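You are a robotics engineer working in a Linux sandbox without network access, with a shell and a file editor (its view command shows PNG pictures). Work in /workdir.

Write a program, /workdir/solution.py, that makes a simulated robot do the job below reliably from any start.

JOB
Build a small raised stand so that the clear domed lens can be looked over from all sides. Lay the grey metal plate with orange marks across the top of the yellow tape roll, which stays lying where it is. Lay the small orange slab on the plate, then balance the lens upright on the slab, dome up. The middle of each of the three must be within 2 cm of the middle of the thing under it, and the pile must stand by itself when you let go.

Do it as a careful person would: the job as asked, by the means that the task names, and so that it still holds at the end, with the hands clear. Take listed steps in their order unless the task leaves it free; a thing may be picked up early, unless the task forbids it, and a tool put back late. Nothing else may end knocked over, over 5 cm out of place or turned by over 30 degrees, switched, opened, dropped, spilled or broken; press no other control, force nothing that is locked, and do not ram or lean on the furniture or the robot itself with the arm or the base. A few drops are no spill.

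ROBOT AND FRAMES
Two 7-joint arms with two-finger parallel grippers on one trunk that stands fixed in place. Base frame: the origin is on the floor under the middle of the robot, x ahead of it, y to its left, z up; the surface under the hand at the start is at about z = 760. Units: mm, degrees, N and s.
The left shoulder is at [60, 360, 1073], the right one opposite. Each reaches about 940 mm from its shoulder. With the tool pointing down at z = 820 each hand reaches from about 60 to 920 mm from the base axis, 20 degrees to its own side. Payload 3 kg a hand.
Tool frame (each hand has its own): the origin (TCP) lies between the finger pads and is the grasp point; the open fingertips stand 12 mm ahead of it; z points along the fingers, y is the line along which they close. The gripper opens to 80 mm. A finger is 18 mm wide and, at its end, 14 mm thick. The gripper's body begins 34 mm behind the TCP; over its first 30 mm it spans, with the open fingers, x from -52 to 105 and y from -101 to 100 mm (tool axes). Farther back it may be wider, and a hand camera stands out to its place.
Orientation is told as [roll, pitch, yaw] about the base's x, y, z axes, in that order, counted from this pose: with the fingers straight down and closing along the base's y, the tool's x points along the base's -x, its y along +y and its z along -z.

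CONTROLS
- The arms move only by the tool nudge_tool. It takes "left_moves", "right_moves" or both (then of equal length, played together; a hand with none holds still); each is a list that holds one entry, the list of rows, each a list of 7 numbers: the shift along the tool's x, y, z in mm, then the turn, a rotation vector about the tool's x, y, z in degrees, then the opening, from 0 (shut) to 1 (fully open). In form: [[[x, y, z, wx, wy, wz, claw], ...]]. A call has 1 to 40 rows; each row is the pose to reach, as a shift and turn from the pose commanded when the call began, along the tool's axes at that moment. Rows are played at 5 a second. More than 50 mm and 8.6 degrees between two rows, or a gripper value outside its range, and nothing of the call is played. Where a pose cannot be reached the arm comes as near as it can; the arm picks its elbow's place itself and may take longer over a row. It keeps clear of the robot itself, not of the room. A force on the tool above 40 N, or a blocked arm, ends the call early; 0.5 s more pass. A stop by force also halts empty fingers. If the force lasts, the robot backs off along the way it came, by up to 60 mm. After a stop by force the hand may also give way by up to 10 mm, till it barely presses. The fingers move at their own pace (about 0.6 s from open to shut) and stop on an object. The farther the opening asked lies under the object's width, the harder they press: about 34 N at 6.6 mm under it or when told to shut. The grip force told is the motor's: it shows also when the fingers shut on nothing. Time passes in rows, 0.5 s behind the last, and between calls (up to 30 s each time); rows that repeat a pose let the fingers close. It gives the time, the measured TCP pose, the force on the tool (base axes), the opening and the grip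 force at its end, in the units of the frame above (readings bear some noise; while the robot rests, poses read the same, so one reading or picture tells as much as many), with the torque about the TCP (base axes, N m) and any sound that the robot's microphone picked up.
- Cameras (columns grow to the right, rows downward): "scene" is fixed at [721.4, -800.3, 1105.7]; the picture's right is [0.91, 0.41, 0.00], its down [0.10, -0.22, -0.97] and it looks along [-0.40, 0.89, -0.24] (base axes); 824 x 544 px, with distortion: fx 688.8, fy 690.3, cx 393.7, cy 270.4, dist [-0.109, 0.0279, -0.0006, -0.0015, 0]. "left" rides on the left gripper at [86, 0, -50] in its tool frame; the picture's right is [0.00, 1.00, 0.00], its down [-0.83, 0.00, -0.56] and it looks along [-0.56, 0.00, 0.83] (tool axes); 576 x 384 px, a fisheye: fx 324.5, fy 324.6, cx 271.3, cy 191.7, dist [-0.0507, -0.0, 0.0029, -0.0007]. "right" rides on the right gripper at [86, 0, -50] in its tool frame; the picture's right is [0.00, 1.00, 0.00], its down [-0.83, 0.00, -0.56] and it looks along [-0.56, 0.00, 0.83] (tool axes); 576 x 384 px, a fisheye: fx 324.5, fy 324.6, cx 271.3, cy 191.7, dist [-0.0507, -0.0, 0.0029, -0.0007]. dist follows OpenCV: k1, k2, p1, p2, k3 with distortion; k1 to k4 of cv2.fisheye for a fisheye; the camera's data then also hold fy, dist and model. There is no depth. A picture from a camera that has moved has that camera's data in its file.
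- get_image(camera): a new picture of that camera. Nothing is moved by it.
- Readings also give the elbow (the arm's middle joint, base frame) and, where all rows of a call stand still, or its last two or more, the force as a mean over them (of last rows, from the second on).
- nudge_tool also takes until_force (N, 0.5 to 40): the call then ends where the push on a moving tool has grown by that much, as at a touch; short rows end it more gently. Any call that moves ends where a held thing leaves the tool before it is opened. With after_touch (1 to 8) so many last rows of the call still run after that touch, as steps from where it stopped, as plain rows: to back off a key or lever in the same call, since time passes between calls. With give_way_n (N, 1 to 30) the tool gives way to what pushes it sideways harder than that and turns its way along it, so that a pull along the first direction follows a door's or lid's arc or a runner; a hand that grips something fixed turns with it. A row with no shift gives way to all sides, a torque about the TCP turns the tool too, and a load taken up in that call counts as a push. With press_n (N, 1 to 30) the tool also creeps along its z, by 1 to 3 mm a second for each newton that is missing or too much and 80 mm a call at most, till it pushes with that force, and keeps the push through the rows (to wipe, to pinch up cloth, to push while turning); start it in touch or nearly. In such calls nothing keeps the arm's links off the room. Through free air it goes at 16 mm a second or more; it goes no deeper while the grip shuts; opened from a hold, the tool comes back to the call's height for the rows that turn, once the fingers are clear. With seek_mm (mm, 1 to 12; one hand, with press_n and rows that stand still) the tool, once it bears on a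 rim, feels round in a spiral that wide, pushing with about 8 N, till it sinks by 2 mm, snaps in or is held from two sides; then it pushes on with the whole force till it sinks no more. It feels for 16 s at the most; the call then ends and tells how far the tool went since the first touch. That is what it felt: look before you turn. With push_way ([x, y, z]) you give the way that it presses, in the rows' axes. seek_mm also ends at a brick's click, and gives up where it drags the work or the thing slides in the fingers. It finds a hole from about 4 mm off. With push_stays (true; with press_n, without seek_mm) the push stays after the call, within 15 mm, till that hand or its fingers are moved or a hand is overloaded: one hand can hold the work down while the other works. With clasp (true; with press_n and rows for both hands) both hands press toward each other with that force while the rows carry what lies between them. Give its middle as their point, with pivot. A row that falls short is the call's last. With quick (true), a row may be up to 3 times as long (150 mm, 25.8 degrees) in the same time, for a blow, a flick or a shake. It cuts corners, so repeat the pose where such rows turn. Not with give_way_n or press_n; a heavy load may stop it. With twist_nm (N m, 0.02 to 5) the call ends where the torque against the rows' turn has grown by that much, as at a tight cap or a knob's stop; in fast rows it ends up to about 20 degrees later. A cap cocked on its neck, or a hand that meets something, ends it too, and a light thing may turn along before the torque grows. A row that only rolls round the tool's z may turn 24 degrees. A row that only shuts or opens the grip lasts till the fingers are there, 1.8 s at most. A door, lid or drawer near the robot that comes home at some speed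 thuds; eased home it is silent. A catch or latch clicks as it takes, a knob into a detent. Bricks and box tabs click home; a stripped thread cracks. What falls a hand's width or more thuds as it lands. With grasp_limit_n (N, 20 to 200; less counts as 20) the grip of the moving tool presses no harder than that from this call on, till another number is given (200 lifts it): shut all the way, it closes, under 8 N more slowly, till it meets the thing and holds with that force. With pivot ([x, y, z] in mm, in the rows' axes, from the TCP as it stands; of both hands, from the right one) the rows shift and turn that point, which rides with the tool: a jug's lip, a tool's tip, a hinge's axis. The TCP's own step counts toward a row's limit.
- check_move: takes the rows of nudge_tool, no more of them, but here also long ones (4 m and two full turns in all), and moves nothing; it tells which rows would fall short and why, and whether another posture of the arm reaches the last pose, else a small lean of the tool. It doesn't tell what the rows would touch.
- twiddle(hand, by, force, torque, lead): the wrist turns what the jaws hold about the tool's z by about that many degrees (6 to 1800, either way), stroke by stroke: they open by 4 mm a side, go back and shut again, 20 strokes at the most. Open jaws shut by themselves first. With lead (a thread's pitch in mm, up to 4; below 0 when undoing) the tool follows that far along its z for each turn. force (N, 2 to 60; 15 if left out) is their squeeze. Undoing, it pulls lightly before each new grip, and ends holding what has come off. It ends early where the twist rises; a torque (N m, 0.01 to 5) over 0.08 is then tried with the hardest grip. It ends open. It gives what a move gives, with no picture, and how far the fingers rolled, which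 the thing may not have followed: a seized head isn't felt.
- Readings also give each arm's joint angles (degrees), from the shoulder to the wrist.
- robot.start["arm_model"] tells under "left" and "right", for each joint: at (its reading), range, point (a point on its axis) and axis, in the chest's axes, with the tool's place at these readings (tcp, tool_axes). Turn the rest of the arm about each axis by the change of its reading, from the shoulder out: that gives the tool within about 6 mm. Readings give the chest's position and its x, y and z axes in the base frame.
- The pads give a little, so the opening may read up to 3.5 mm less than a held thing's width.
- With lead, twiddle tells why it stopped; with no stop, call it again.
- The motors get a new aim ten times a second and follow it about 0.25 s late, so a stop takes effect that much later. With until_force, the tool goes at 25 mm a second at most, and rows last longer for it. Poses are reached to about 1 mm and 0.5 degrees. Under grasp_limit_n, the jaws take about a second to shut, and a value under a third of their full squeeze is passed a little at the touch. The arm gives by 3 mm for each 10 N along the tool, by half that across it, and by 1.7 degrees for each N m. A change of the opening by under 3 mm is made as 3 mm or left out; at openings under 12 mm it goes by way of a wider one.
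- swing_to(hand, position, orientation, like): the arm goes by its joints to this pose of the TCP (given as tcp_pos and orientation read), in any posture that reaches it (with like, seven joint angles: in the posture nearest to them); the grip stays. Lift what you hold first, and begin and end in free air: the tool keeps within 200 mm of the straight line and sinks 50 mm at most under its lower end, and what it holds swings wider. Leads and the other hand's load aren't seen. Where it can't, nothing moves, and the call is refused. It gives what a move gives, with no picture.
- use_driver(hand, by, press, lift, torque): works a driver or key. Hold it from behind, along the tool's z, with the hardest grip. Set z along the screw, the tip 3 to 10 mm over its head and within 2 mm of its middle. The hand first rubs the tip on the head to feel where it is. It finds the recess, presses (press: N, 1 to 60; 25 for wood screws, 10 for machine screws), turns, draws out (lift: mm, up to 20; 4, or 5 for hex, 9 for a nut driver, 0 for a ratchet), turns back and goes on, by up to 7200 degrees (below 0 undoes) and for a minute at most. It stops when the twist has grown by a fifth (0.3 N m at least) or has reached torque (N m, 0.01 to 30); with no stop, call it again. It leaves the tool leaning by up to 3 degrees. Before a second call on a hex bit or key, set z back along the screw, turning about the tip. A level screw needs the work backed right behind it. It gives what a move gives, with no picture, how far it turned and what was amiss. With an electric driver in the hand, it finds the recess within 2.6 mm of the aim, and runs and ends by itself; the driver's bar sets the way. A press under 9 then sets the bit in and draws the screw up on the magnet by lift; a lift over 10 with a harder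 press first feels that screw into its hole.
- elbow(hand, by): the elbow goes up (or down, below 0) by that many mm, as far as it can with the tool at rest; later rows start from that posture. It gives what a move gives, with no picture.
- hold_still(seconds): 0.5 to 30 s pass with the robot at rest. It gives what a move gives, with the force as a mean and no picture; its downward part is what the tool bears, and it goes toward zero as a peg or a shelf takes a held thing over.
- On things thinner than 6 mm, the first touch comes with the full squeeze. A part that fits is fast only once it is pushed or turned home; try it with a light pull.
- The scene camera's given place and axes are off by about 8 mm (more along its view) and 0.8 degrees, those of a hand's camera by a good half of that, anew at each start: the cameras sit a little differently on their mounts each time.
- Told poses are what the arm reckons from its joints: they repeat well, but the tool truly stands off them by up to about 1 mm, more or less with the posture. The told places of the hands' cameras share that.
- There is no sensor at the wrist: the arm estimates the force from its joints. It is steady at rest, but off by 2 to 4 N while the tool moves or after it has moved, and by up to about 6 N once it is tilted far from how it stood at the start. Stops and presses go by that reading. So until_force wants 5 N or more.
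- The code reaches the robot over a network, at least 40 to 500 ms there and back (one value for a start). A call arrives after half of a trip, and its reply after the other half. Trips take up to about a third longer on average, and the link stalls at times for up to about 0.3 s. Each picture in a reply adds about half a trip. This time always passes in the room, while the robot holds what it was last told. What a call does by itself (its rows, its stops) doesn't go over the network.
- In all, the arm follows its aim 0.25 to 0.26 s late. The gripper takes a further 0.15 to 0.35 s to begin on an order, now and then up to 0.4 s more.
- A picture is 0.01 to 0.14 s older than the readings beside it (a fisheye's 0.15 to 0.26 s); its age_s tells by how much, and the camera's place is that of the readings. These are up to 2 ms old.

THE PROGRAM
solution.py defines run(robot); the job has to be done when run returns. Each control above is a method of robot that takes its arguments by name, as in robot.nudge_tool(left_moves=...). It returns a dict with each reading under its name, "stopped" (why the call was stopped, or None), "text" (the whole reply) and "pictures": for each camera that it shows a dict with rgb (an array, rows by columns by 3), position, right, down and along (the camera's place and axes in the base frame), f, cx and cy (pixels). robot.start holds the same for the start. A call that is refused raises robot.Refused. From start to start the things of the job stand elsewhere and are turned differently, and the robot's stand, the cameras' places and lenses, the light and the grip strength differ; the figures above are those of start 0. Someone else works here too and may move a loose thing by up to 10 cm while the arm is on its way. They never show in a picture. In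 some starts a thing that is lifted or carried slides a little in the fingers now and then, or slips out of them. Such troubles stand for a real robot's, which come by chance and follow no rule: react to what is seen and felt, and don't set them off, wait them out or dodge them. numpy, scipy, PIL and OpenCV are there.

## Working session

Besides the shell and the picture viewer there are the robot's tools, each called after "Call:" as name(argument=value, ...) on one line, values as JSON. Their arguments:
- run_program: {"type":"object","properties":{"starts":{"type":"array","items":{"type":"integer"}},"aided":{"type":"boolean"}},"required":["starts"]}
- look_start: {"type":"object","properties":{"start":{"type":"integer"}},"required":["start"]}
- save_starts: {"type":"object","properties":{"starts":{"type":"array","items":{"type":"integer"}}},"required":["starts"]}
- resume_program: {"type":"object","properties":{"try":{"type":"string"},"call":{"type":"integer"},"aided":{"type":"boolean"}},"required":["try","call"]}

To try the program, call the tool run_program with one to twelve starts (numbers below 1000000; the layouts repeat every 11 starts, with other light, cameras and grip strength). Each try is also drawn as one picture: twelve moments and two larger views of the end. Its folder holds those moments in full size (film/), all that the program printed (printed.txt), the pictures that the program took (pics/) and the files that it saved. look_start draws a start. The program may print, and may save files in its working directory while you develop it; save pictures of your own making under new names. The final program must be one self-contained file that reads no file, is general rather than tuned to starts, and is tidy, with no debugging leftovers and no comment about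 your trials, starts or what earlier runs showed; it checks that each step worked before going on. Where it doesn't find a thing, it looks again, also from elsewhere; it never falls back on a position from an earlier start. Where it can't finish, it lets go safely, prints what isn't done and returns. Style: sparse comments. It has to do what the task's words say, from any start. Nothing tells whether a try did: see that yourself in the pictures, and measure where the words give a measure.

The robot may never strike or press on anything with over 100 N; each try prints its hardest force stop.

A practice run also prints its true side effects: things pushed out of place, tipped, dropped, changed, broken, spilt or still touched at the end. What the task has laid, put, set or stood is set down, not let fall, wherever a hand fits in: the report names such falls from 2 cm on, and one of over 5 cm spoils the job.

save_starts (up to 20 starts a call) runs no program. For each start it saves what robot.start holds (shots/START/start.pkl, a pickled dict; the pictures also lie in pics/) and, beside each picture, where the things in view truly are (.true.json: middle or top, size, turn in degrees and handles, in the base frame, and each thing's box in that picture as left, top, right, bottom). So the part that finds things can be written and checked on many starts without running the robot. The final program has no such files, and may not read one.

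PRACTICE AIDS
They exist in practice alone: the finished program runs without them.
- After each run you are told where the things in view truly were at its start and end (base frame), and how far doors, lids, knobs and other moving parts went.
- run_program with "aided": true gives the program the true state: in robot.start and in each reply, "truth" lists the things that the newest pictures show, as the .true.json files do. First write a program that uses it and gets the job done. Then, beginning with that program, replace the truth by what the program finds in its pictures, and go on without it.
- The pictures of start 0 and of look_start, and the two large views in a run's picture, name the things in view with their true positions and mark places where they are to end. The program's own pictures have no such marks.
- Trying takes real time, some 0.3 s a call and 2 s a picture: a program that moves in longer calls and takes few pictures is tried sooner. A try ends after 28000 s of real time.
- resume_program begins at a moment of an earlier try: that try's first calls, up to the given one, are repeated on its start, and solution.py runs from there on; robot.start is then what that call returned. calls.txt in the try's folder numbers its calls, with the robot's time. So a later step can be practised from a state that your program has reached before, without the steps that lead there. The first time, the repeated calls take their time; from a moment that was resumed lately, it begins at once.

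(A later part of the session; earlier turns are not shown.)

```bash
cd /workdir; cut -c1-230 runs/007_start33/log.txt | sed -n 1,200p
```

```text
> scan [left, [480, 220.0], 1090, 30]
    t1.7 l [479.8, 220.1, 1090.0, -0.2, 29.7, -0.1] w79.9 F[0.5, 0.7, -0.4] 
    pic 0 fixture [300.0, -220.0, 766.0] y180 t0; roll [694.0, 58.0, 767.0] y102 t0; slab [424.0, -130.0, 768.0] y-102 t0; lens [466.0, 68.0, 770.0] y22 t0
> scan [left, [650, 220.0], 1060, 20]
    t4.3 l [649.8, 220.2, 1058.9, 0.0, 20.7, -0.2] w79.9 F[0.4, -1.8, 0.2] 
    pic 1 fixture [300.0, -220.0, 766.0] y180 t0; roll [694.0, 58.0, 767.0] y102 t0; slab [424.0, -130.0, 768.0] y-102 t0; lens [466.0, 68.0, 770.0] y22 t0
> scan [right, [480, -220.0], 1090, 30]
    t8.9 l [350.1, 499.2, 1079.2, 0.0, -0.4, 0.2] w79.9 F[0.9, 0.7, -1.1] 
    t10.3 r [479.7, -220.7, 1090.2, -0.1, 29.7, -0.1] w79.9 F[1.3, -1.4, -0.2] 
    pic 2 fixture [300.0, -220.0, 766.0] y180 t0; roll [694.0, 58.0, 767.0] y102 t0; slab [424.0, -130.0, 768.0] y-102 t0; lens [466.0, 68.0, 770.0] y22 t0
> scan [right, [650, -220.0], 1060, 20]
    t13.0 r [650.1, -219.3, 1058.9, 0.2, 20.3, 0.1] w79.9 F[1.7, -2.3, -1.6] 
    pic 3 fixture [300.0, -220.0, 766.0] y180 t0; roll [694.0, 58.0, 767.0] y102 t0; slab [424.0, -130.0, 768.0] y-102 t0; lens [466.0, 68.0, 770.0] y22 t0
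> observe [left, [688.6, 60.7]]
    t16.9 r [350.2, -499.8, 1079.8, -0.1, 0.0, 0.1] w79.9 F[-0.4, -2.3, -1.8] 
    t20.4 l [688.4, 60.6, 888.3, 0.4, 0.3, -30.5] w79.9 F[0.6, 0.8, 0.1] 
    pic 4 fixture [300.0, -220.0, 766.0] y180 t0; roll [694.0, 58.0, 767.0] y102 t0; slab [424.0, -130.0, 768.0] y-102 t0; lens [466.0, 68.0, 770.0] y22 t0
< observe [view, {<tape roll [693.9, 57.3, 760.5] y-0 l[-0.0, -0.0] s1.00 v1.00>}]
> observe [left, [296.9, -215.7]]
    t23.8 l [296.4, -215.9, 891.5, 0.1, -0.4, -64.0] w79.9 F[1.0, -0.6, -0.1] 
    pic 5 fixture [300.0, -220.0, 766.0] y180 t0; roll [694.0, 58.0, 767.0] y102 t0; slab [424.0, -130.0, 768.0] y-102 t0; lens [466.0, 68.0, 770.0] y22 t0
< observe [view, {<slab [421.8, -128.7, 759.9] y78 l[0.0, 0.0] s0.99 v1.00>, <plate [298.3, -219.5, 759.9] y0 l[0.0, 0.0] s1.00 v1.00>}]
> pick [view, <plate [298.3, -219.5, 759.9] y0 l[0.0, 0.0] s1.00 v1.00>]
> plan_grasp [view, <plate [298.3, -219.5, 759.9] y0 l[0.0, 0.0] s1.00 v1.00>]
< plan_grasp Grasp(turn=0, width=60, gap=10, slide=np.float64(0.0), height=3)
    t27.7 l [298.0, -219.7, 808.1, 0.0, 0.1, 0.0] w79.9 F[1.7, -0.6, -1.3] 
    pic 6 fixture [300.0, -220.0, 766.0] y180 t0; roll [694.0, 58.0, 767.0] y102 t0; slab [424.0, -130.0, 768.0] y-102 t0; lens [466.0, 68.0, 770.0] y22 t0
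    t28.7 l [299.1, -219.6, 804.5, 0.0, 0.1, 0.5] w79.9 F[1.8, -0.3, -0.9] 
    t31.0 l [299.4, -219.9, 775.1, 0.0, 0.1, 0.5] w79.9 F[0.0, 1.4, 0.1] 
    t32.6 l [299.4, -219.9, 775.2, 0.0, 0.1, 0.5] w59.6 F[-0.1, 2.7, 3.0] 
< pick <plate [299.2, -219.9, 759.8] y0 l[0.0, 0.0] s1.00 v1.00>
> place [<plate [299.2, -219.9, 759.8] y0 l[0.0, 0.0] s1.00 v1.00>, <tape roll [693.9, 57.3, 760.5] y-0 l[-0.0, -0.0] s1.00 v1.00>]
> carry [<plate [299.2, -219.9, 759.8] y0 l[0.0, 0.0] s1.00 v1.00>, [693.9, 57.3], 0]
    t33.8 l [299.0, -220.4, 813.5, 0.0, 0.1, 0.5] w59.6 F[1.8, 1.6, -1.6] 
    t38.5 l [608.2, 28.4, 813.9, 0.1, -0.2, 0.3] w59.6 F[-0.2, -0.3, -2.2] 
    t40.0 l [694.2, 58.3, 813.3, -0.3, 0.0, 0.6] w59.6 F[0.2, -0.4, -2.2] 
< carry <plate [694.0, 58.3, 797.9] y0 l[0.0, 0.0] s1.00 v1.00>
    pic 7 fixture [695.0, 58.0, 805.0] y-180 t0; roll [694.0, 58.0, 767.0] y102 t0; slab [424.0, -130.0, 768.0] y-102 t0; lens [466.0, 68.0, 770.0] y22 t0
    t41.1 l [690.9, 58.0, 813.9, 0.2, 0.1, 0.6] w59.6 F[1.3, -0.4, -2.3] 
> let_go []
    t44.9 l [691.9, 57.0, 789.2, 0.1, 0.1, 0.7] w59.6 F[0.1, -0.7, -1.3] stopped in row 16 (left hand): the force on the tool changed
    t46.3 l [691.9, 57.0, 789.2, 0.1, 0.1, 0.7] w79.5 F[0.1, -1.1, -1.5] 
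    t47.7 l [690.6, 57.9, 889.1, 0.1, 0.1, 0.7] w79.5 F[0.0, -0.1, -0.4] 
> observe [left, [692.0, 57.7]]
    t49.1 l [692.3, 57.8, 891.3, -0.1, -0.2, -30.7] w79.5 F[-1.0, 1.0, 0.0] 
    pic 8 fixture [692.0, 57.0, 780.0] y-180 t0; roll [695.0, 58.0, 767.0] y102 t0; slab [424.0, -130.0, 768.0] y-102 t0; lens [466.0, 68.0, 770.0] y22 t0
< observe [view, {<plate [690.8, 57.4, 773.8] y1 l[0.0, 0.0] s1.00 v0.97>, <tape roll [692.8, 58.9, 760.0] y-0 l[-0.0, -0.0] s1.00 v0.21>}]
> observe [left, [423.9, -131.4]]
    t52.0 l [424.5, -131.4, 888.6, 0.2, 0.1, -52.6] w79.5 F[0.8, -0.3, -0.7] 
    pic 9 fixture [692.0, 57.0, 780.0] y-180 t0; roll [695.0, 58.0, 767.0] y102 t0; slab [424.0, -130.0, 768.0] y-102 t0; lens [466.0, 68.0, 770.0] y22 t0
< observe [view, {<slab [422.8, -129.0, 759.9] y78 l[0.0, 0.0] s1.00 v1.00>, <tape roll [686.6, 57.5, 760.1] y0 l[-0.0, -0.0] s1.00 v0.35>}]
> pick [view, <slab [422.8, -129.0, 759.9] y78 l[0.0, 0.0] s1.00 v1.00>]
> plan_grasp [view, <slab [422.8, -129.0, 759.9] y78 l[0.0, 0.0] s1.00 v1.00>]
< plan_grasp Grasp(turn=0, width=36, gap=10, slide=np.float64(0.0), height=3)
    t54.6 l [421.8, -129.8, 807.8, 0.0, 0.2, -102.4] w55.9 F[0.8, 0.4, 1.0] 
    pic 10 fixture [692.0, 57.0, 780.0] y-180 t0; roll [695.0, 58.0, 767.0] y102 t0; slab [424.0, -130.0, 768.0] y-102 t0; lens [466.0, 68.0, 770.0] y22 t0
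    t55.6 l [423.2, -130.0, 805.4, 0.2, -0.3, -101.7] w55.9 F[0.1, -0.1, 0.3] 
    t57.9 l [423.1, -129.8, 775.0, -0.1, 0.2, -101.7] w55.9 F[-0.6, 0.9, 0.1] 
    t59.5 l [423.0, -129.8, 774.8, -0.1, 0.2, -101.7] w32.6 F[-0.6, 0.9, 0.4] 
< pick <slab [423.0, -129.8, 759.9] y78 l[0.0, 0.0] s1.00 v1.00>
> place [<slab [423.0, -129.8, 759.9] y78 l[0.0, 0.0] s1.00 v1.00>, <plate [690.8, 57.4, 773.8] y1 l[0.0, 0.0] s1.00 v0.97>]
> carry [<slab [423.0, -129.8, 759.9] y78 l[0.0, 0.0] s1.00 v1.00>, [690.8, 57.4], -77.5875011240559]
    t60.7 l [423.8, -130.1, 813.5, 0.0, 0.1, -101.6] w0.0 F[0.6, 1.2, -0.9] stopped in row 3 (left hand): the held thing left the tool; 
> let_go []
    t62.5 l [423.7, -129.9, 813.2, -0.1, 0.2, -101.6] w55.9 F[0.6, 1.3, -0.7] 
    t63.8 l [423.4, -129.8, 890.4, 0.0, 0.1, -101.6] w55.9 F[0.4, 0.6, -2.0] 
> observe [left, [692.8, 58.9]]
    t66.2 l [693.0, 58.4, 890.4, 0.0, 0.0, -30.3] w79.9 F[-0.9, -0.5, -0.7] 
    pic 11 fixture [692.0, 57.0, 780.0] y-180 t0; roll [695.0, 58.0, 767.0] y102 t0; slab [424.0, -130.0, 768.0] y-102 t0; lens [466.0, 68.0, 770.0] y22 t0
< observe [view, {<plate [691.2, 58.5, 773.8] y0 l[0.0, 0.0] s1.00 v0.97>, <tape roll [693.5, 59.8, 760.1] y-0 l[-0.0, -0.0] s1.00 v0.21>}]
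> observe [left, [423.8, -130.1]]
    t69.9 l [424.6, -129.3, 889.2, 0.1, 0.1, -52.7] w79.9 F[1.0, -0.7, -0.6] 
    pic 12 fixture [692.0, 57.0, 780.0] y-180 t0; roll [695.0, 58.0, 767.0] y102 t0; slab [424.0, -130.0, 768.0] y-102 t0; lens [466.0, 68.0, 770.0] y22 t0
< observe [view, {<slab [422.4, -129.5, 759.9] y79 l[0.0, 0.0] s1.00 v1.00>, <tape roll [688.5, 57.6, 760.1] y-0 l[-0.0, -0.0] s1.00 v0.38>}]
> pick [view, <slab [422.4, -129.5, 759.9] y79 l[0.0, 0.0] s1.00 v1.00>]
> plan_grasp [view, <slab [422.4, -129.5, 759.9] y79 l[0.0, 0.0] s1.00 v1.00>]
< plan_grasp Grasp(turn=0, width=36, gap=10, slide=np.float64(0.0), height=3)
    t73.2 l [420.8, -129.7, 807.4, 0.1, 0.1, -101.6] w55.9 F[0.1, 0.1, -0.7] 
    pic 13 fixture [692.0, 57.0, 780.0] y-180 t0; roll [695.0, 58.0, 767.0] y102 t0; slab [424.0, -130.0, 768.0] y-102 t0; lens [466.0, 68.0, 770.0] y22 t0
    t74.2 l [424.1, -128.9, 805.6, 0.1, 0.1, -101.6] w55.9 F[-1.3, 0.1, 0.4] 
    t76.5 l [423.1, -129.1, 774.9, -0.4, -0.1, -101.6] w55.9 F[0.8, -1.0, 1.1] 
    t78.6 l [423.5, -129.1, 775.2, -0.2, -0.4, -101.6] w32.6 F[0.9, -0.5, 0.4] 
< pick <slab [423.5, -129.0, 759.9] y79 l[0.0, 0.0] s0.99 v1.00>
> place [<slab [423.5, -129.0, 759.9] y79 l[0.0, 0.0] s0.99 v1.00>, <plate [691.2, 58.5, 773.8] y0 l[0.0, 0.0] s1.00 v0.97>]
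> carry [<slab [423.5, -129.0, 759.9] y79 l[0.0, 0.0] s0.99 v1.00>, [691.2, 58.5], -78.20979849378041]
    t79.8 l [423.8, -129.3, 813.1, -0.3, 0.1, -101.6] w32.6 F[0.7, 0.3, -1.4] 
    t83.4 l [690.3, 59.0, 814.5, 0.1, -0.2, 0.1] w32.6 F[0.3, -0.4, -0.8] 
< carry <slab [690.2, 59.0, 799.2] y180 l[0.0, 0.0] s0.99 v1.00>
    pic 14 fixture [692.0, 57.0, 780.0] y-180 t0; roll [695.0, 58.0, 767.0] y102 t0; slab [691.0, 59.0, 805.0] y0 t1; lens [466.0, 68.0, 770.0] y22 t0
    t84.7 l [689.2, 57.9, 814.3, 0.1, -0.2, 0.5] w32.6 F[0.3, -0.1, -0.8] 
> let_go []
    t86.8 l [689.5, 57.6, 803.8, 0.1, -0.3, 0.5] w32.6 F[-0.1, -1.1, 0.1] stopped in row 7 (left hand): the force on the tool changed 
    t88.4 l [689.5, 57.7, 803.8, 0.1, -0.3, 0.5] w55.5 F[-0.1, -0.9, -0.1] 
    t89.6 l [689.1, 58.4, 889.3, -0.1, 0.0, 0.5] w55.5 F[0.1, 0.4, -1.1] 
> observe [left, [693.5, 59.8]]
    t91.0 l [694.3, 59.7, 890.8, 0.0, 0.0, -30.6] w79.5 F[-0.3, 0.8, -0.3] 
    pic 15 fixture [693.0, 57.0, 780.0] y-180 t0; roll [695.0, 58.0, 767.0] y102 t0; slab [690.0, 57.0, 794.0] y0 t0; lens [466.0, 68.0, 770.0] y22 t0
< observe [view, {<slab [688.6, 57.1, 786.0] y180 l[0.0, 0.0] s0.91 v1.00>, <plate [691.7, 56.5, 773.9] y0 l[0.0, 0.0] s1.00 v0.94>, <tape roll [693.8, 58.1, 760.1] y0 l[-0.0, -0.0] s1.00 v0.22>}]
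> observe [left, [461.4, 68.4]]
    t94.4 l [461.5, 67.6, 890.0, -0.2, 0.0, -38.5] w79.5 F[1.2, 0.3, -1.0] 
    pic 16 fixture [693.0, 57.0, 780.0] y-180 t0; roll [695.0, 58.0, 767.0] y102 t0; slab [690.0, 57.0, 794.0] y0 t0; lens [466.0, 68.0, 770.0] y22 t0
< observe [view, {<lens [464.8, 68.0, 760.0] y-0 l[0.0, 0.0] s1.00 v1.00>}]
> pick [view, <lens [464.8, 68.0, 760.0] y-0 l[0.0, 0.0] s1.00 v1.00>]
> plan_grasp [view, <lens [464.8, 68.0, 760.0] y-0 l[0.0, 0.0] s1.00 v1.00>]
< plan_grasp Grasp(turn=135, width=42, gap=10, slide=0, height=0)
    t96.1 l [465.0, 67.2, 808.2, 0.2, 0.2, -45.3] w61.4 F[0.0, -0.5, 0.6] 
    pic 17 fixture [693.0, 57.0, 780.0] y-180 t0; roll [695.0, 58.0, 767.0] y102 t0; slab [690.0, 57.0, 794.0] y0 t0; lens [466.0, 68.0, 770.0] y22 t0
    t97.1 l [466.0, 68.9, 804.5, -0.1, -0.2, -44.7] w61.4 F[0.3, -0.5, -0.1] 
    t99.1 l [466.0, 68.8, 777.9, -0.1, -0.2, -44.7] w61.4 F[2.0, 0.3, -0.8] 
    t100.9 l [465.8, 68.7, 772.3, 0.1, 0.2, -44.7] w61.4 F[1.6, 1.1, 1.5] stopped in row 6 (left hand): the force on the tool changed 
    t103.5 l [464.8, 68.5, 772.5, 0.1, 0.2, -44.7] w40.0 F[1.6, 1.2, 1.1] 
< pick <lens [465.3, 68.0, 759.9] y-0 l[0.0, 0.0] s1.00 v1.00>
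> place [<lens [465.3, 68.0, 759.9] y-0 l[0.0, 0.0] s1.00 v1.00>, <slab [688.6, 57.1, 786.0] y180 l[0.0, 0.0] s0.91 v1.00>]
> carry [<lens [465.3, 68.0, 759.9] y-0 l[0.0, 0.0] s1.00 v1.00>, [688.6, 57.1], 224.92658320437158]
    t104.7 l [465.3, 68.8, 810.3, 0.1, 0.2, -44.7] w40.0 F[0.0, -0.5, 0.6] 
    t107.3 l [687.8, 56.7, 826.8, -0.4, -0.1, 0.1] w40.0 F[0.9, -0.8, -0.1] 
< carry <lens [688.4, 56.7, 814.2] y45 l[0.0, 0.0] s1.00 v1.00>
    pic 18 fixture [693.0, 57.0, 780.0] y-180 t0; roll [695.0, 58.0, 767.0] y102 t0; slab [690.0, 57.0, 794.0] y0 t0; lens [688.0, 56.0, 825.0] y67 t1
    t108.5 l [688.9, 57.9, 827.1, 0.1, 0.0, 0.0] w40.0 F[1.2, -0.8, -0.5] 
> let_go []
    t110.9 l [689.1, 57.6, 814.2, 0.1, 0.0, 0.0] w40.0 F[1.5, -0.3, 0.7] stopped in row 9 (left hand): the force on the tool changed 
    t112.5 l [689.1, 57.6, 814.2, 0.1, 0.0, 0.0] w62.2 F[1.4, -0.2, 0.2] 
    t113.8 l [688.8, 57.7, 890.2, 0.1, 0.0, 0.0] w62.2 F[1.5, 0.4, -1.0] 
> observe [left, [693.8, 58.1]]
    t115.2 l [693.9, 58.1, 889.6, 0.2, 0.0, -30.3] w79.9 F[-0.1, -0.2, 1.3] 
    pic 19 fixture [693.0, 57.0, 780.0] y-180 t0; roll [695.0, 58.0, 767.0] y102 t0; slab [690.0, 57.0, 794.0] y0 t0; lens [690.0, 57.0, 812.0] y67 t0
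< observe [view, {<lens [688.5, 57.6, 801.9] y-0 l[0.0, 0.0] s1.00 v0.83>, <slab [688.5, 57.8, 785.9] y0 l[0.0, 0.0] s0.84 v0.61>, <plate [691.4, 57.2, 774.0] y0 l[0.0, 0.0] s1.00 v0.90>, <tape roll [693.5, 58.8, 760.2] y0 l[-0.0,
> let_go []
    t117.3 l [693.8, 58.8, 1000.1, 0.2, 0.0, -30.0] w79.9 F[0.7, 0.1, -0.3] 
    t121.3 l [353.0, 500.9, 1079.8, -0.1, 0.2, -0.4] w79.9 F[0.9, -0.4, -0.2] 
```

View /workdir/runs/007_start33/film.png

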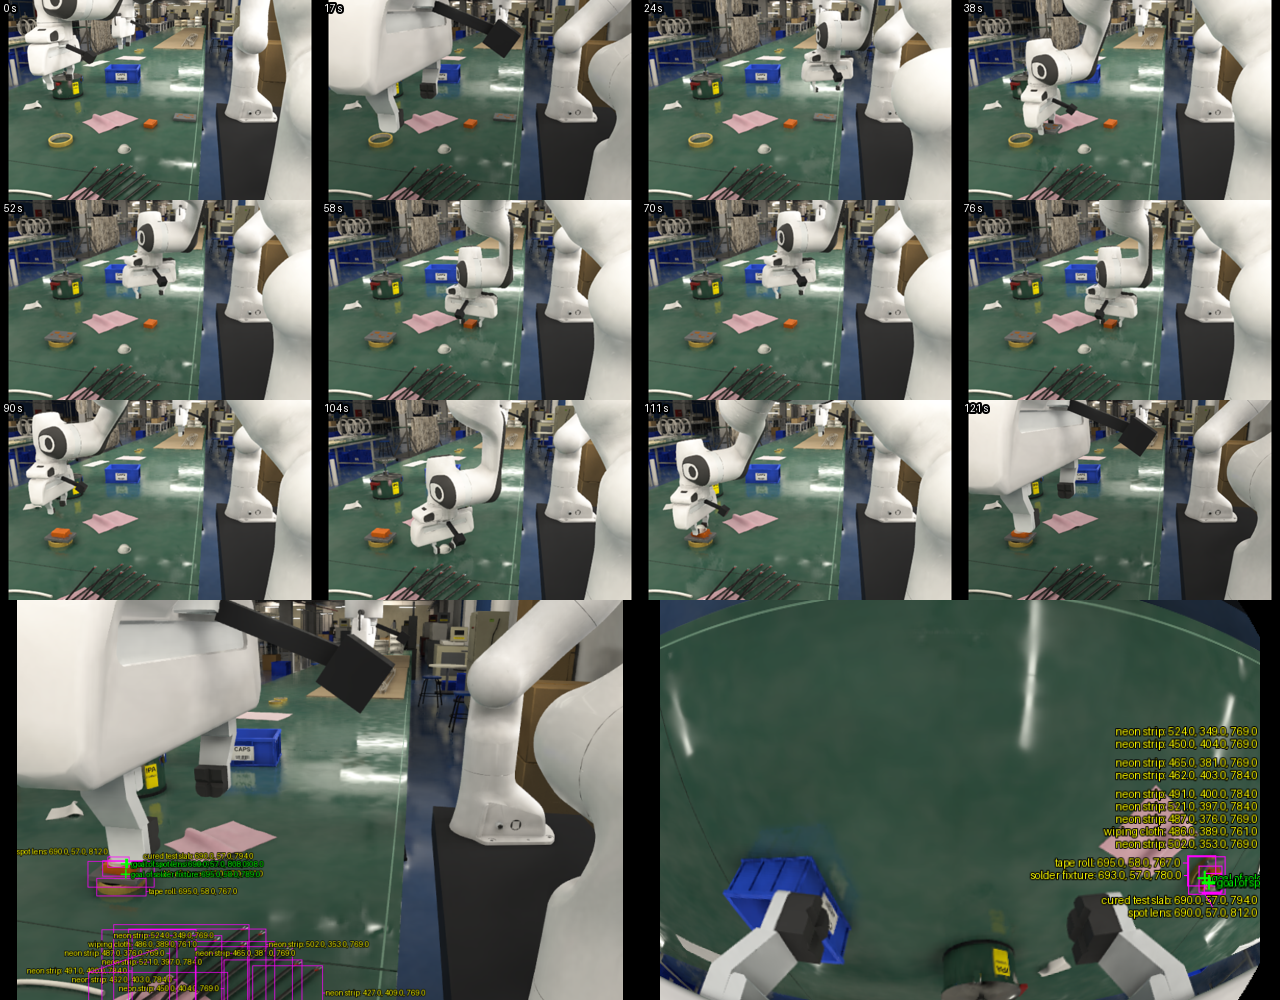

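Call:
run_program(starts=[34,35,36,37,38,39,40,41,42,43], aided=true)

```text
start 34: the program ran to its end; ended at 101 s after 71 calls; force stops 0; side effects: none; picture: runs/008_start34/film.png
truly, at the start (base frame, mm): solder fixture middle [498.0, -366.0, 766.0], turned -180.0 degrees; tape roll middle [571.0, -161.0, 767.0], turned 127.0 degrees; cured test slab middle [421.0, -34.0, 768.0], turned -12.0 degrees; spot lens middle [625.0, 40.0, 770.0], turned -112.0 degrees; neon offcut middle [761.0, 278.0, 763.0]; wiping cloth middle [586.0, 339.0, 761.0], its own corners [[560.0, 470.0, 761.0], [462.0, 299.0, 761.0], [608.0, 214.0, 761.0], [706.0, 384.0, 761.0]], 100% lying open; neon strip middle [624.0, 299.0, 769.0], turned -111.0 degrees; neon strip middle [602.0, 303.0, 769.0], turned -112.0 degrees; neon strip middle [587.0, 326.0, 769.0], turned -113.0 degrees; neon strip middle [564.0, 331.0, 769.0], turned -115.0 degrees; neon strip middle [621.0, 347.0, 784.0], turned -94.0 degrees; neon offcut middle [771.0, 356.0, 766.0]; neon strip middle [591.0, 350.0, 784.0], turned -97.0 degrees; neon strip middle [562.0, 354.0, 784.0], turned -99.0 degrees; neon strip middle [550.0, 354.0, 769.0], turned -116.0 degrees; neon strip middle [527.0, 359.0, 769.0], turned -117.0 degrees
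truly, at the end (base frame, mm): solder fixture middle [569.0, -161.0, 780.0], turned 180.0 degrees; tape roll middle [572.0, -160.0, 767.0], turned 127.0 degrees; cured test slab middle [571.0, -163.0, 794.0], turned 0.0 degrees; spot lens middle [572.0, -163.0, 812.0], turned -127.0 degrees; neon strip middle [562.0, 354.0, 784.0], turned -99.0 degrees; neon strip middle [527.0, 359.0, 769.0], turned -117.0 degrees; neon strip middle [591.0, 350.0, 784.0], turned -97.0 degrees; neon strip middle [550.0, 354.0, 769.0], turned -116.0 degrees; neon strip middle [564.0, 331.0, 769.0], turned -115.0 degrees; neon strip middle [621.0, 347.0, 784.0], turned -94.0 degrees; neon strip middle [587.0, 326.0, 769.0], turned -113.0 degrees; wiping cloth middle [586.0, 339.0, 761.0], its own corners [[560.0, 470.0, 761.0], [462.0, 299.0, 761.0], [608.0, 214.0, 761.0], [706.0, 384.0, 761.0]], 100% lying open; neon strip middle [602.0, 303.0, 769.0], turned -112.0 degrees
Looking again: the slab is no longer under the hand.
The plate lies on the tape roll, 3 mm from its middle.
The slab lies on the plate, 3 mm from its middle.
The lens lies on the slab, 2 mm from its middle.

start 35: the program ran to its end; ended at 92 s after 64 calls; force stops 0; side effects: none; picture: runs/008_start35/film.png
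truly, at the start (base frame, mm): solder fixture middle [396.0, -308.0, 766.0], turned 180.0 degrees; tape roll middle [666.0, -44.0, 767.0], turned 107.0 degrees; cured test slab middle [393.0, -129.0, 768.0], turned 111.0 degrees; spot lens middle [470.0, -37.0, 770.0], turned 2.0 degrees; neon offcut middle [711.0, 277.0, 763.0]; neon offcut middle [721.0, 356.0, 766.0]; wiping cloth middle [536.0, 339.0, 761.0], its own corners [[511.0, 470.0, 761.0], [413.0, 299.0, 761.0], [558.0, 213.0, 761.0], [656.0, 384.0, 761.0]], 100% lying open; neon strip middle [574.0, 299.0, 769.0], turned -111.0 degrees; wiping cloth middle [644.0, -191.0, 763.0], its own corners [[641.0, -76.0, 761.0], [536.0, -236.0, 761.0], [654.0, -305.0, 761.0], [747.0, -157.0, 761.0]], 95% lying open; neon strip middle [552.0, 303.0, 769.0], turned -112.0 degrees; neon strip middle [537.0, 326.0, 769.0], turned -113.0 degrees; neon strip middle [571.0, 347.0, 784.0], turned -94.0 degrees; neon strip middle [515.0, 331.0, 769.0], turned -115.0 degrees; neon strip middle [541.0, 350.0, 784.0], turned -97.0 degrees; neon strip middle [512.0, 353.0, 784.0], turned -99.0 degrees; neon strip middle [500.0, 354.0, 769.0], turned -116.0 degrees
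truly, at the end (base frame, mm): solder fixture middle [664.0, -43.0, 780.0], turned 180.0 degrees; tape roll middle [666.0, -44.0, 767.0], turned 106.0 degrees; cured test slab middle [662.0, -41.0, 794.0], turned 180.0 degrees; spot lens middle [660.0, -41.0, 812.0], turned -14.0 degrees; neon strip middle [512.0, 353.0, 784.0], turned -99.0 degrees; neon strip middle [477.0, 359.0, 769.0], turned -117.0 degrees; neon strip middle [541.0, 350.0, 784.0], turned -97.0 degrees; neon strip middle [500.0, 354.0, 769.0], turned -116.0 degrees; neon strip middle [515.0, 331.0, 769.0], turned -115.0 degrees; neon strip middle [571.0, 347.0, 784.0], turned -94.0 degrees; neon strip middle [537.0, 326.0, 769.0], turned -113.0 degrees; wiping cloth middle [536.0, 339.0, 761.0], its own corners [[511.0, 470.0, 761.0], [413.0, 299.0, 761.0], [558.0, 213.0, 761.0], [656.0, 384.0, 761.0]], 100% lying open; neon strip middle [552.0, 303.0, 769.0], turned -112.0 degrees; neon strip middle [574.0, 299.0, 769.0], turned -111.0 degrees
truly, parts that move: plunger can dish slides from 0 (shut) to 14 (open) mm: -0 at the start, -0 to -0 on the way, -0 at the end
The plate lies on the tape roll, 2 mm from its middle.
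The slab lies on the plate, 3 mm from its middle.
The lens lies on the slab, 2 mm from its middle.

start 36: the program ran to its end; ended at 95 s after 62 calls; force stops 0; side effects: none; picture: runs/008_start36/film.png
truly, at the start (base frame, mm): solder fixture middle [327.0, -170.0, 766.0], turned 180.0 degrees; tape roll middle [500.0, -112.0, 767.0], turned 75.0 degrees; cured test slab middle [419.0, 12.0, 768.0], turned 125.0 degrees; spot lens middle [258.0, -45.0, 770.0], turned 16.0 degrees; wiping cloth middle [594.0, -191.0, 763.0], its own corners [[591.0, -76.0, 761.0], [486.0, -236.0, 761.0], [604.0, -305.0, 761.0], [697.0, -157.0, 761.0]], 95% lying open; wiping cloth middle [486.0, 339.0, 761.0], its own corners [[461.0, 470.0, 761.0], [363.0, 299.0, 761.0], [508.0, 213.0, 761.0], [606.0, 384.0, 761.0]], 100% lying open; plunger can dish middle [936.0, -476.0, 942.0], slid to -0.0 (shut 0.0, open 14.0); neon offcut middle [661.0, 277.0, 763.0]; neon strip middle [502.0, 303.0, 769.0], turned -112.0 degrees; neon strip middle [524.0, 299.0, 769.0], turned -111.0 degrees; plunger can middle [936.0, -466.0, 825.0], turned 180.0 degrees; neon strip middle [487.0, 326.0, 769.0], turned -113.0 degrees; neon strip middle [465.0, 331.0, 769.0], turned -115.0 degrees; neon strip middle [521.0, 347.0, 784.0], turned -94.0 degrees; neon strip middle [491.0, 350.0, 784.0], turned -97.0 degrees; neon strip middle [462.0, 353.0, 784.0], turned -99.0 degrees
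truly, at the end (base frame, mm): solder fixture middle [498.0, -112.0, 780.0], turned -180.0 degrees; tape roll middle [501.0, -112.0, 767.0], turned 75.0 degrees; cured test slab middle [496.0, -111.0, 794.0], turned -180.0 degrees; spot lens middle [497.0, -111.0, 812.0], turned 46.0 degrees; neon strip middle [462.0, 353.0, 784.0], turned -99.0 degrees; neon strip middle [427.0, 359.0, 769.0], turned -117.0 degrees; neon strip middle [491.0, 350.0, 784.0], turned -97.0 degrees; neon strip middle [450.0, 354.0, 769.0], turned -116.0 degrees; neon strip middle [521.0, 347.0, 784.0], turned -94.0 degrees; neon strip middle [465.0, 331.0, 769.0], turned -115.0 degrees; neon strip middle [487.0, 326.0, 769.0], turned -113.0 degrees; neon strip middle [502.0, 303.0, 769.0], turned -112.0 degrees; wiping cloth middle [486.0, 339.0, 761.0], its own corners [[461.0, 470.0, 761.0], [363.0, 299.0, 761.0], [508.0, 213.0, 761.0], [606.0, 384.0, 761.0]], 100% lying open; neon strip middle [524.0, 299.0, 769.0], turned -111.0 degrees
truly, parts that move: plunger can dish slides from 0 (shut) to 14 (open) mm: -0 at the start, -0 to -0 on the way, -0 at the end
The plate lies on the tape roll, 3 mm from its middle.
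The slab lies on the plate, 3 mm from its middle.
The lens lies on the slab, 1 mm from its middle.

start 37: the program ran to its end; ended at 130 s after 81 calls; force stops 0; side effects: none; picture: runs/008_start37/film.png
truly, at the start (base frame, mm): solder fixture middle [452.0, -228.0, 766.0], turned 180.0 degrees; tape roll middle [761.0, 41.0, 767.0], turned 15.0 degrees; cured test slab middle [482.0, -135.0, 768.0], turned -51.0 degrees; spot lens middle [437.0, 71.0, 770.0], turned 155.0 degrees; neon offcut middle [761.0, 327.0, 763.0]; wiping cloth middle [586.0, 389.0, 761.0], its own corners [[561.0, 520.0, 761.0], [463.0, 349.0, 761.0], [608.0, 263.0, 761.0], [706.0, 434.0, 761.0]], 100% lying open; neon strip middle [624.0, 349.0, 769.0], turned -111.0 degrees; neon strip middle [602.0, 353.0, 769.0], turned -112.0 degrees; neon offcut middle [771.0, 406.0, 766.0]; wiping cloth middle [694.0, -141.0, 763.0], its own corners [[691.0, -26.0, 761.0], [586.0, -186.0, 761.0], [704.0, -255.0, 761.0], [797.0, -107.0, 761.0]], 95% lying open; neon strip middle [587.0, 376.0, 769.0], turned -113.0 degrees; neon strip middle [621.0, 397.0, 784.0], turned -94.0 degrees; neon strip middle [565.0, 381.0, 769.0], turned -115.0 degrees; neon strip middle [591.0, 400.0, 784.0], turned -97.0 degrees; neon strip middle [562.0, 403.0, 784.0], turned -99.0 degrees; neon strip middle [550.0, 404.0, 769.0], turned -116.0 degrees
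truly, at the end (base frame, mm): solder fixture middle [760.0, 40.0, 780.0], turned 180.0 degrees; tape roll middle [761.0, 40.0, 767.0], turned 15.0 degrees; cured test slab middle [758.0, 40.0, 794.0], turned 0.0 degrees; spot lens middle [758.0, 39.0, 812.0], turned -162.0 degrees; neon strip middle [562.0, 403.0, 784.0], turned -99.0 degrees; neon strip middle [527.0, 409.0, 769.0], turned -117.0 degrees; neon strip middle [591.0, 400.0, 784.0], turned -97.0 degrees; neon strip middle [550.0, 404.0, 769.0], turned -116.0 degrees; neon strip middle [565.0, 381.0, 769.0], turned -115.0 degrees; neon strip middle [621.0, 397.0, 784.0], turned -94.0 degrees; wiping cloth middle [586.0, 389.0, 761.0], its own corners [[561.0, 520.0, 761.0], [463.0, 349.0, 761.0], [608.0, 263.0, 761.0], [706.0, 434.0, 761.0]], 100% lying open; neon strip middle [587.0, 376.0, 769.0], turned -113.0 degrees; neon strip middle [602.0, 353.0, 769.0], turned -112.0 degrees; neon strip middle [624.0, 349.0, 769.0], turned -111.0 degrees
The plate lies on the tape roll, 1 mm from its middle.
The slab lies on the plate, 3 mm from its middle.
The lens lies on the slab, 1 mm from its middle.

start 38: the program ran to its end; ended at 139 s after 71 calls; force stops 0; side effects: none; picture: runs/008_start38/film.png
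truly, at the start (base frame, mm): solder fixture middle [328.0, -103.0, 766.0], turned -180.0 degrees; tape roll middle [615.0, 61.0, 767.0], turned 127.0 degrees; cured test slab middle [360.0, -258.0, 768.0], turned 90.0 degrees; spot lens middle [322.0, 36.0, 770.0], turned -61.0 degrees; neon offcut middle [661.0, 328.0, 763.0]; wiping cloth middle [486.0, 389.0, 761.0], its own corners [[460.0, 520.0, 761.0], [362.0, 349.0, 761.0], [508.0, 264.0, 761.0], [606.0, 434.0, 761.0]], 100% lying open; neon strip middle [524.0, 349.0, 769.0], turned -111.0 degrees; neon offcut middle [671.0, 406.0, 766.0]; neon strip middle [502.0, 353.0, 769.0], turned -112.0 degrees; neon strip middle [487.0, 376.0, 769.0], turned -113.0 degrees; neon strip middle [521.0, 397.0, 784.0], turned -94.0 degrees; neon strip middle [464.0, 381.0, 769.0], turned -115.0 degrees; neon strip middle [491.0, 400.0, 784.0], turned -97.0 degrees; neon strip middle [462.0, 404.0, 784.0], turned -99.0 degrees; neon strip middle [450.0, 404.0, 769.0], turned -116.0 degrees; neon strip middle [427.0, 409.0, 769.0], turned -117.0 degrees
truly, at the end (base frame, mm): solder fixture middle [612.0, 61.0, 780.0], turned 180.0 degrees; tape roll middle [615.0, 61.0, 767.0], turned 127.0 degrees; cured test slab middle [609.0, 60.0, 794.0], turned 0.0 degrees; spot lens middle [609.0, 59.0, 812.0], turned -104.0 degrees; neon strip middle [462.0, 404.0, 784.0], turned -99.0 degrees; neon strip middle [427.0, 409.0, 769.0], turned -117.0 degrees; neon strip middle [491.0, 400.0, 784.0], turned -97.0 degrees; neon strip middle [450.0, 404.0, 769.0], turned -116.0 degrees; neon strip middle [521.0, 397.0, 784.0], turned -94.0 degrees; neon strip middle [464.0, 381.0, 769.0], turned -115.0 degrees; neon strip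 middle [487.0, 376.0, 769.0], turned -113.0 degrees; wiping cloth middle [486.0, 389.0, 761.0], its own corners [[460.0, 520.0, 761.0], [362.0, 349.0, 761.0], [508.0, 264.0, 761.0], [606.0, 434.0, 761.0]], 100% lying open; neon strip middle [502.0, 353.0, 769.0], turned -112.0 degrees; neon strip middle [524.0, 349.0, 769.0], turned -111.0 degrees
truly, parts that move: plunger can dish slides from 0 (shut) to 14 (open) mm: -0 at the start, -0 to -0 on the way, -0 at the end
Looking again: the slab is no longer under the hand.
The plate lies on the tape roll, 3 mm from its middle.
The slab lies on the plate, 2 mm from its middle.
The lens lies on the slab, 1 mm from its middle.

start 39: the program ran to its end; ended at 99 s after 62 calls; force stops 0; side effects: none; picture: runs/008_start39/film.png
truly, at the start (base frame, mm): solder fixture middle [299.0, -114.0, 766.0], turned -180.0 degrees; tape roll middle [412.0, -196.0, 767.0], turned 57.0 degrees; cured test slab middle [390.0, -106.0, 768.0], turned -180.0 degrees; spot lens middle [288.0, 64.0, 770.0], turned 80.0 degrees; neon offcut middle [661.0, 278.0, 763.0]; wiping cloth middle [486.0, 339.0, 761.0], its own corners [[460.0, 470.0, 761.0], [362.0, 299.0, 761.0], [508.0, 214.0, 761.0], [606.0, 384.0, 761.0]], 100% lying open; neon strip middle [524.0, 299.0, 769.0], turned -111.0 degrees; neon offcut middle [671.0, 356.0, 766.0]; neon strip middle [502.0, 303.0, 769.0], turned -112.0 degrees; neon strip middle [487.0, 326.0, 769.0], turned -113.0 degrees; wiping cloth middle [594.0, -191.0, 763.0], its own corners [[591.0, -75.0, 761.0], [486.0, -236.0, 761.0], [604.0, -305.0, 761.0], [697.0, -157.0, 761.0]], 95% lying open; neon strip middle [521.0, 347.0, 784.0], turned -94.0 degrees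; neon strip middle [464.0, 331.0, 769.0], turned -115.0 degrees; neon strip middle [491.0, 350.0, 784.0], turned -97.0 degrees; neon strip middle [462.0, 354.0, 784.0], turned -99.0 degrees; neon strip middle [450.0, 354.0, 769.0], turned -116.0 degrees
truly, at the end (base frame, mm): solder fixture middle [410.0, -196.0, 780.0], turned 180.0 degrees; tape roll middle [413.0, -196.0, 767.0], turned 57.0 degrees; cured test slab middle [408.0, -197.0, 794.0], turned 180.0 degrees; spot lens middle [408.0, -196.0, 812.0], turned 39.0 degrees; neon strip middle [462.0, 354.0, 784.0], turned -99.0 degrees; neon strip middle [427.0, 359.0, 769.0], turned -117.0 degrees; neon strip middle [491.0, 350.0, 784.0], turned -97.0 degrees; neon strip middle [450.0, 354.0, 769.0], turned -116.0 degrees; neon strip middle [521.0, 347.0, 784.0], turned -94.0 degrees; neon strip middle [464.0, 331.0, 769.0], turned -115.0 degrees; neon strip middle [487.0, 326.0, 769.0], turned -113.0 degrees; neon strip middle [502.0, 303.0, 769.0], turned -112.0 degrees; wiping cloth middle [486.0, 339.0, 761.0], its own corners [[460.0, 470.0, 761.0], [362.0, 299.0, 761.0], [508.0, 214.0, 761.0], [606.0, 384.0, 761.0]], 100% lying open; neon strip middle [524.0, 299.0, 769.0], turned -111.0 degrees
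The plate lies on the tape roll, 3 mm from its middle.
The slab lies on the plate, 3 mm from its middle.
The lens lies on the slab, 1 mm from its middle.

start 40: the program ran to its end; ended at 129 s after 80 calls; force stops 0; side effects: none; picture: runs/008_start40/film.png
truly, at the start (base frame, mm): solder fixture middle [314.0, -82.0, 766.0], turned -180.0 degrees; tape roll middle [562.0, -223.0, 768.0], turned -110.0 degrees; cured test slab middle [369.0, 16.0, 768.0], turned -156.0 degrees; spot lens middle [300.0, 303.0, 770.0], turned 76.0 degrees; wiping cloth middle [644.0, -141.0, 763.0], its own corners [[641.0, -25.0, 761.0], [537.0, -187.0, 761.0], [654.0, -255.0, 761.0], [747.0, -107.0, 761.0]], 95% lying open; neon offcut middle [711.0, 328.0, 763.0]; wiping cloth middle [536.0, 389.0, 761.0], its own corners [[510.0, 520.0, 761.0], [412.0, 349.0, 761.0], [558.0, 264.0, 761.0], [656.0, 434.0, 761.0]], 100% lying open; neon strip middle [574.0, 349.0, 769.0], turned -111.0 degrees; neon strip middle [552.0, 353.0, 769.0], turned -112.0 degrees; neon offcut middle [721.0, 406.0, 766.0]; neon strip middle [537.0, 376.0, 769.0], turned -113.0 degrees; neon strip middle [571.0, 397.0, 784.0], turned -94.0 degrees; neon strip middle [514.0, 381.0, 769.0], turned -115.0 degrees; neon strip middle [541.0, 400.0, 784.0], turned -97.0 degrees; neon strip middle [512.0, 404.0, 784.0], turned -99.0 degrees; neon strip middle [500.0, 404.0, 769.0], turned -116.0 degrees
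truly, at the end (base frame, mm): solder fixture middle [583.0, -224.0, 781.0], turned 165.0 degrees; tape roll middle [585.0, -224.0, 768.0], turned -124.0 degrees; cured test slab middle [580.0, -226.0, 795.0], turned 165.0 degrees; spot lens middle [581.0, -228.0, 813.0], turned 46.0 degrees; neon strip middle [512.0, 404.0, 784.0], turned -99.0 degrees; neon strip middle [477.0, 409.0, 769.0], turned -117.0 degrees; neon strip middle [541.0, 400.0, 784.0], turned -97.0 degrees; neon strip middle [500.0, 404.0, 769.0], turned -116.0 degrees; neon strip middle [514.0, 381.0, 769.0], turned -115.0 degrees; neon strip middle [571.0, 397.0, 784.0], turned -94.0 degrees; neon strip middle [537.0, 376.0, 769.0], turned -113.0 degrees; wiping cloth middle [536.0, 389.0, 761.0], its own corners [[510.0, 520.0, 761.0], [412.0, 349.0, 761.0], [558.0, 264.0, 761.0], [656.0, 434.0, 761.0]], 100% lying open; neon strip middle [552.0, 353.0, 769.0], turned -112.0 degrees; neon strip middle [574.0, 349.0, 769.0], turned -111.0 degrees
Looking again: carrying the slab ended early: stopped in row 13 (right hand): the held thing left the tool; the commanded pose is now the measured one.
The plate lies on the tape roll, 2 mm from its middle.
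The slab lies on the plate, 3 mm from its middle.
The lens lies on the slab, 2 mm from its middle.

start 41: the program ran to its end; ended at 131 s after 82 calls; force stops 0; side effects: tape was pushed out of place; picture: runs/008_start41/film.png
truly, at the start (base frame, mm): solder fixture middle [307.0, 86.0, 766.0], turned 180.0 degrees; tape roll middle [445.0, 13.0, 767.0], turned -76.0 degrees; cured test slab middle [424.0, 128.0, 768.0], turned 40.0 degrees; spot lens middle [305.0, -6.0, 770.0], turned 177.0 degrees; wiping cloth middle [594.0, -91.0, 763.0], its own corners [[591.0, 24.0, 761.0], [486.0, -136.0, 761.0], [604.0, -205.0, 761.0], [697.0, -57.0, 761.0]], 95% lying open; wiping cloth middle [486.0, 439.0, 761.0], its own corners [[461.0, 570.0, 761.0], [363.0, 399.0, 761.0], [508.0, 313.0, 761.0], [606.0, 484.0, 761.0]], 100% lying open; neon offcut middle [661.0, 377.0, 763.0]; neon strip middle [502.0, 403.0, 769.0], turned -112.0 degrees; neon strip middle [524.0, 399.0, 769.0], turned -111.0 degrees; neon strip middle [487.0, 426.0, 769.0], turned -113.0 degrees; neon strip middle [465.0, 431.0, 769.0], turned -115.0 degrees; neon strip middle [521.0, 447.0, 784.0], turned -94.0 degrees; neon strip middle [491.0, 450.0, 784.0], turned -97.0 degrees; neon strip middle [462.0, 453.0, 784.0], turned -99.0 degrees; neon strip middle [450.0, 454.0, 769.0], turned -116.0 degrees; neon offcut middle [671.0, 456.0, 766.0]
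truly, at the end (base frame, mm): solder fixture middle [453.0, 5.0, 780.0], turned 106.0 degrees; tape roll middle [452.0, 5.0, 767.0], turned -127.0 degrees; cured test slab middle [451.0, 8.0, 794.0], turned -80.0 degrees; spot lens middle [451.0, 9.0, 812.0], turned -164.0 degrees; neon strip middle [462.0, 453.0, 784.0], turned -99.0 degrees; neon strip middle [427.0, 459.0, 769.0], turned -117.0 degrees; neon strip middle [491.0, 450.0, 784.0], turned -97.0 degrees; neon strip middle [450.0, 454.0, 769.0], turned -116.0 degrees; neon strip middle [465.0, 431.0, 769.0], turned -115.0 degrees; neon strip middle [521.0, 447.0, 784.0], turned -94.0 degrees; wiping cloth middle [486.0, 439.0, 761.0], its own corners [[461.0, 570.0, 761.0], [363.0, 399.0, 761.0], [508.0, 313.0, 761.0], [606.0, 484.0, 761.0]], 100% lying open; neon strip middle [487.0, 426.0, 769.0], turned -113.0 degrees; neon strip middle [502.0, 403.0, 769.0], turned -112.0 degrees; neon strip middle [524.0, 399.0, 769.0], turned -111.0 degrees
truly, parts that move: plunger can dish slides from 0 (shut) to 14 (open) mm: -0 at the start, -0 to -0 on the way, -0 at the end
The plate lies on the tape roll, 2 mm from its middle.
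The slab lies on the plate, 3 mm from its middle.
The lens lies on the slab, 1 mm from its middle.

start 42: the program ran to its end; ended at 113 s after 75 calls; force stops 0; side effects: none; picture: runs/008_start42/film.png
truly, at the start (base frame, mm): solder fixture middle [510.0, -425.0, 766.0], turned -180.0 degrees; tape roll middle [565.0, -284.0, 768.0], turned -103.0 degrees; cured test slab middle [311.0, -179.0, 768.0], turned -131.0 degrees; spot lens middle [473.0, -31.0, 770.0], turned 141.0 degrees; wiping cloth middle [644.0, -191.0, 763.0], its own corners [[641.0, -75.0, 761.0], [536.0, -236.0, 761.0], [654.0, -305.0, 761.0], [747.0, -157.0, 761.0]], 95% lying open; neon offcut middle [711.0, 278.0, 763.0]; wiping cloth middle [536.0, 339.0, 761.0], its own corners [[510.0, 470.0, 761.0], [412.0, 299.0, 761.0], [558.0, 214.0, 761.0], [656.0, 384.0, 761.0]], 100% lying open
truly, at the end (base frame, mm): solder fixture middle [562.0, -287.0, 781.0], turned -179.0 degrees; tape roll middle [565.0, -285.0, 768.0], turned -103.0 degrees; cured test slab middle [560.0, -288.0, 795.0], turned -179.0 degrees; spot lens middle [560.0, -291.0, 813.0], turned 127.0 degrees; neon strip middle [512.0, 354.0, 784.0], turned -99.0 degrees; neon strip middle [477.0, 359.0, 769.0], turned -117.0 degrees; neon strip middle [541.0, 350.0, 784.0], turned -97.0 degrees; neon strip middle [500.0, 354.0, 769.0], turned -116.0 degrees; neon strip middle [514.0, 331.0, 769.0], turned -115.0 degrees; neon strip middle [571.0, 347.0, 784.0], turned -94.0 degrees; neon strip middle [537.0, 326.0, 769.0], turned -113.0 degrees; wiping cloth middle [536.0, 339.0, 761.0], its own corners [[510.0, 470.0, 761.0], [412.0, 299.0, 761.0], [558.0, 214.0, 761.0],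 [656.0, 384.0, 761.0]], 100% lying open; neon strip middle [552.0, 303.0, 769.0], turned -112.0 degrees; neon strip middle [574.0, 299.0, 769.0], turned -111.0 degrees
truly, parts that move: plunger can dish slides from 0 (shut) to 14 (open) mm: -0 at the start, -0 to -0 on the way, -0 at the end
Looking again: carrying the plate ended early: stopped in row 3 (right hand): the held thing left the tool; the commanded pose is now the measured one.
The plate lies on the tape roll, 2 mm from its middle.
The slab lies on the plate, 4 mm from its middle.
The lens lies on the slab, 3 mm from its middle.

start 43: the program ran to its end; ended at 94 s after 62 calls; force stops 0; side effects: none; picture: runs/008_start43/film.png
truly, at the start (base frame, mm): solder fixture middle [333.0, -127.0, 766.0], turned 180.0 degrees; tape roll middle [569.0, -25.0, 767.0], turned -79.0 degrees; cured test slab middle [564.0, 95.0, 768.0], turned 6.0 degrees; spot lens middle [362.0, 34.0, 770.0], turned 177.0 degrees; wiping cloth middle [644.0, -141.0, 763.0], its own corners [[641.0, -26.0, 761.0], [536.0, -186.0, 761.0], [654.0, -255.0, 761.0], [747.0, -107.0, 761.0]], 95% lying open; neon offcut middle [711.0, 327.0, 763.0]; neon offcut middle [721.0, 406.0, 766.0]; neon strip middle [574.0, 349.0, 769.0], turned -111.0 degrees; wiping cloth middle [536.0, 389.0, 761.0], its own corners [[511.0, 520.0, 761.0], [413.0, 349.0, 761.0], [558.0, 263.0, 761.0], [656.0, 434.0, 761.0]], 100% lying open; neon strip middle [552.0, 353.0, 769.0], turned -112.0 degrees; neon strip middle [537.0, 376.0, 769.0], turned -113.0 degrees; neon strip middle [571.0, 397.0, 784.0], turned -94.0 degrees; neon strip middle [515.0, 381.0, 769.0], turned -115.0 degrees; neon strip middle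 [541.0, 400.0, 784.0], turned -97.0 degrees; neon strip middle [512.0, 403.0, 784.0], turned -99.0 degrees; neon strip middle [500.0, 404.0, 769.0], turned -116.0 degrees
truly, at the end (base frame, mm): solder fixture middle [566.0, -25.0, 780.0], turned 180.0 degrees; tape roll middle [569.0, -25.0, 767.0], turned -79.0 degrees; cured test slab middle [565.0, -26.0, 794.0], turned -1.0 degrees; spot lens middle [564.0, -26.0, 812.0], turned 133.0 degrees; neon strip middle [512.0, 403.0, 784.0], turned -99.0 degrees; neon strip middle [477.0, 409.0, 769.0], turned -117.0 degrees; neon strip middle [541.0, 400.0, 784.0], turned -97.0 degrees; neon strip middle [500.0, 404.0, 769.0], turned -116.0 degrees; neon strip middle [515.0, 381.0, 769.0], turned -115.0 degrees; neon strip middle [571.0, 397.0, 784.0], turned -94.0 degrees; neon strip middle [537.0, 376.0, 769.0], turned -113.0 degrees; wiping cloth middle [536.0, 389.0, 761.0], its own corners [[511.0, 520.0, 761.0], [413.0, 349.0, 761.0], [558.0, 263.0, 761.0], [656.0, 434.0, 761.0]], 100% lying open; neon strip middle [552.0, 353.0, 769.0], turned -112.0 degrees; neon strip middle [574.0, 349.0, 769.0], turned -111.0 degrees
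truly, parts that move: plunger can dish slides from 0 (shut) to 14 (open) mm: -0 at the start, -0 to -0 on the way, -0 at the end
The plate lies on the tape roll, 3 mm from its middle.
The slab lies on the plate, 2 mm from its middle.
The lens lies on the slab, 1 mm from its middle.
```

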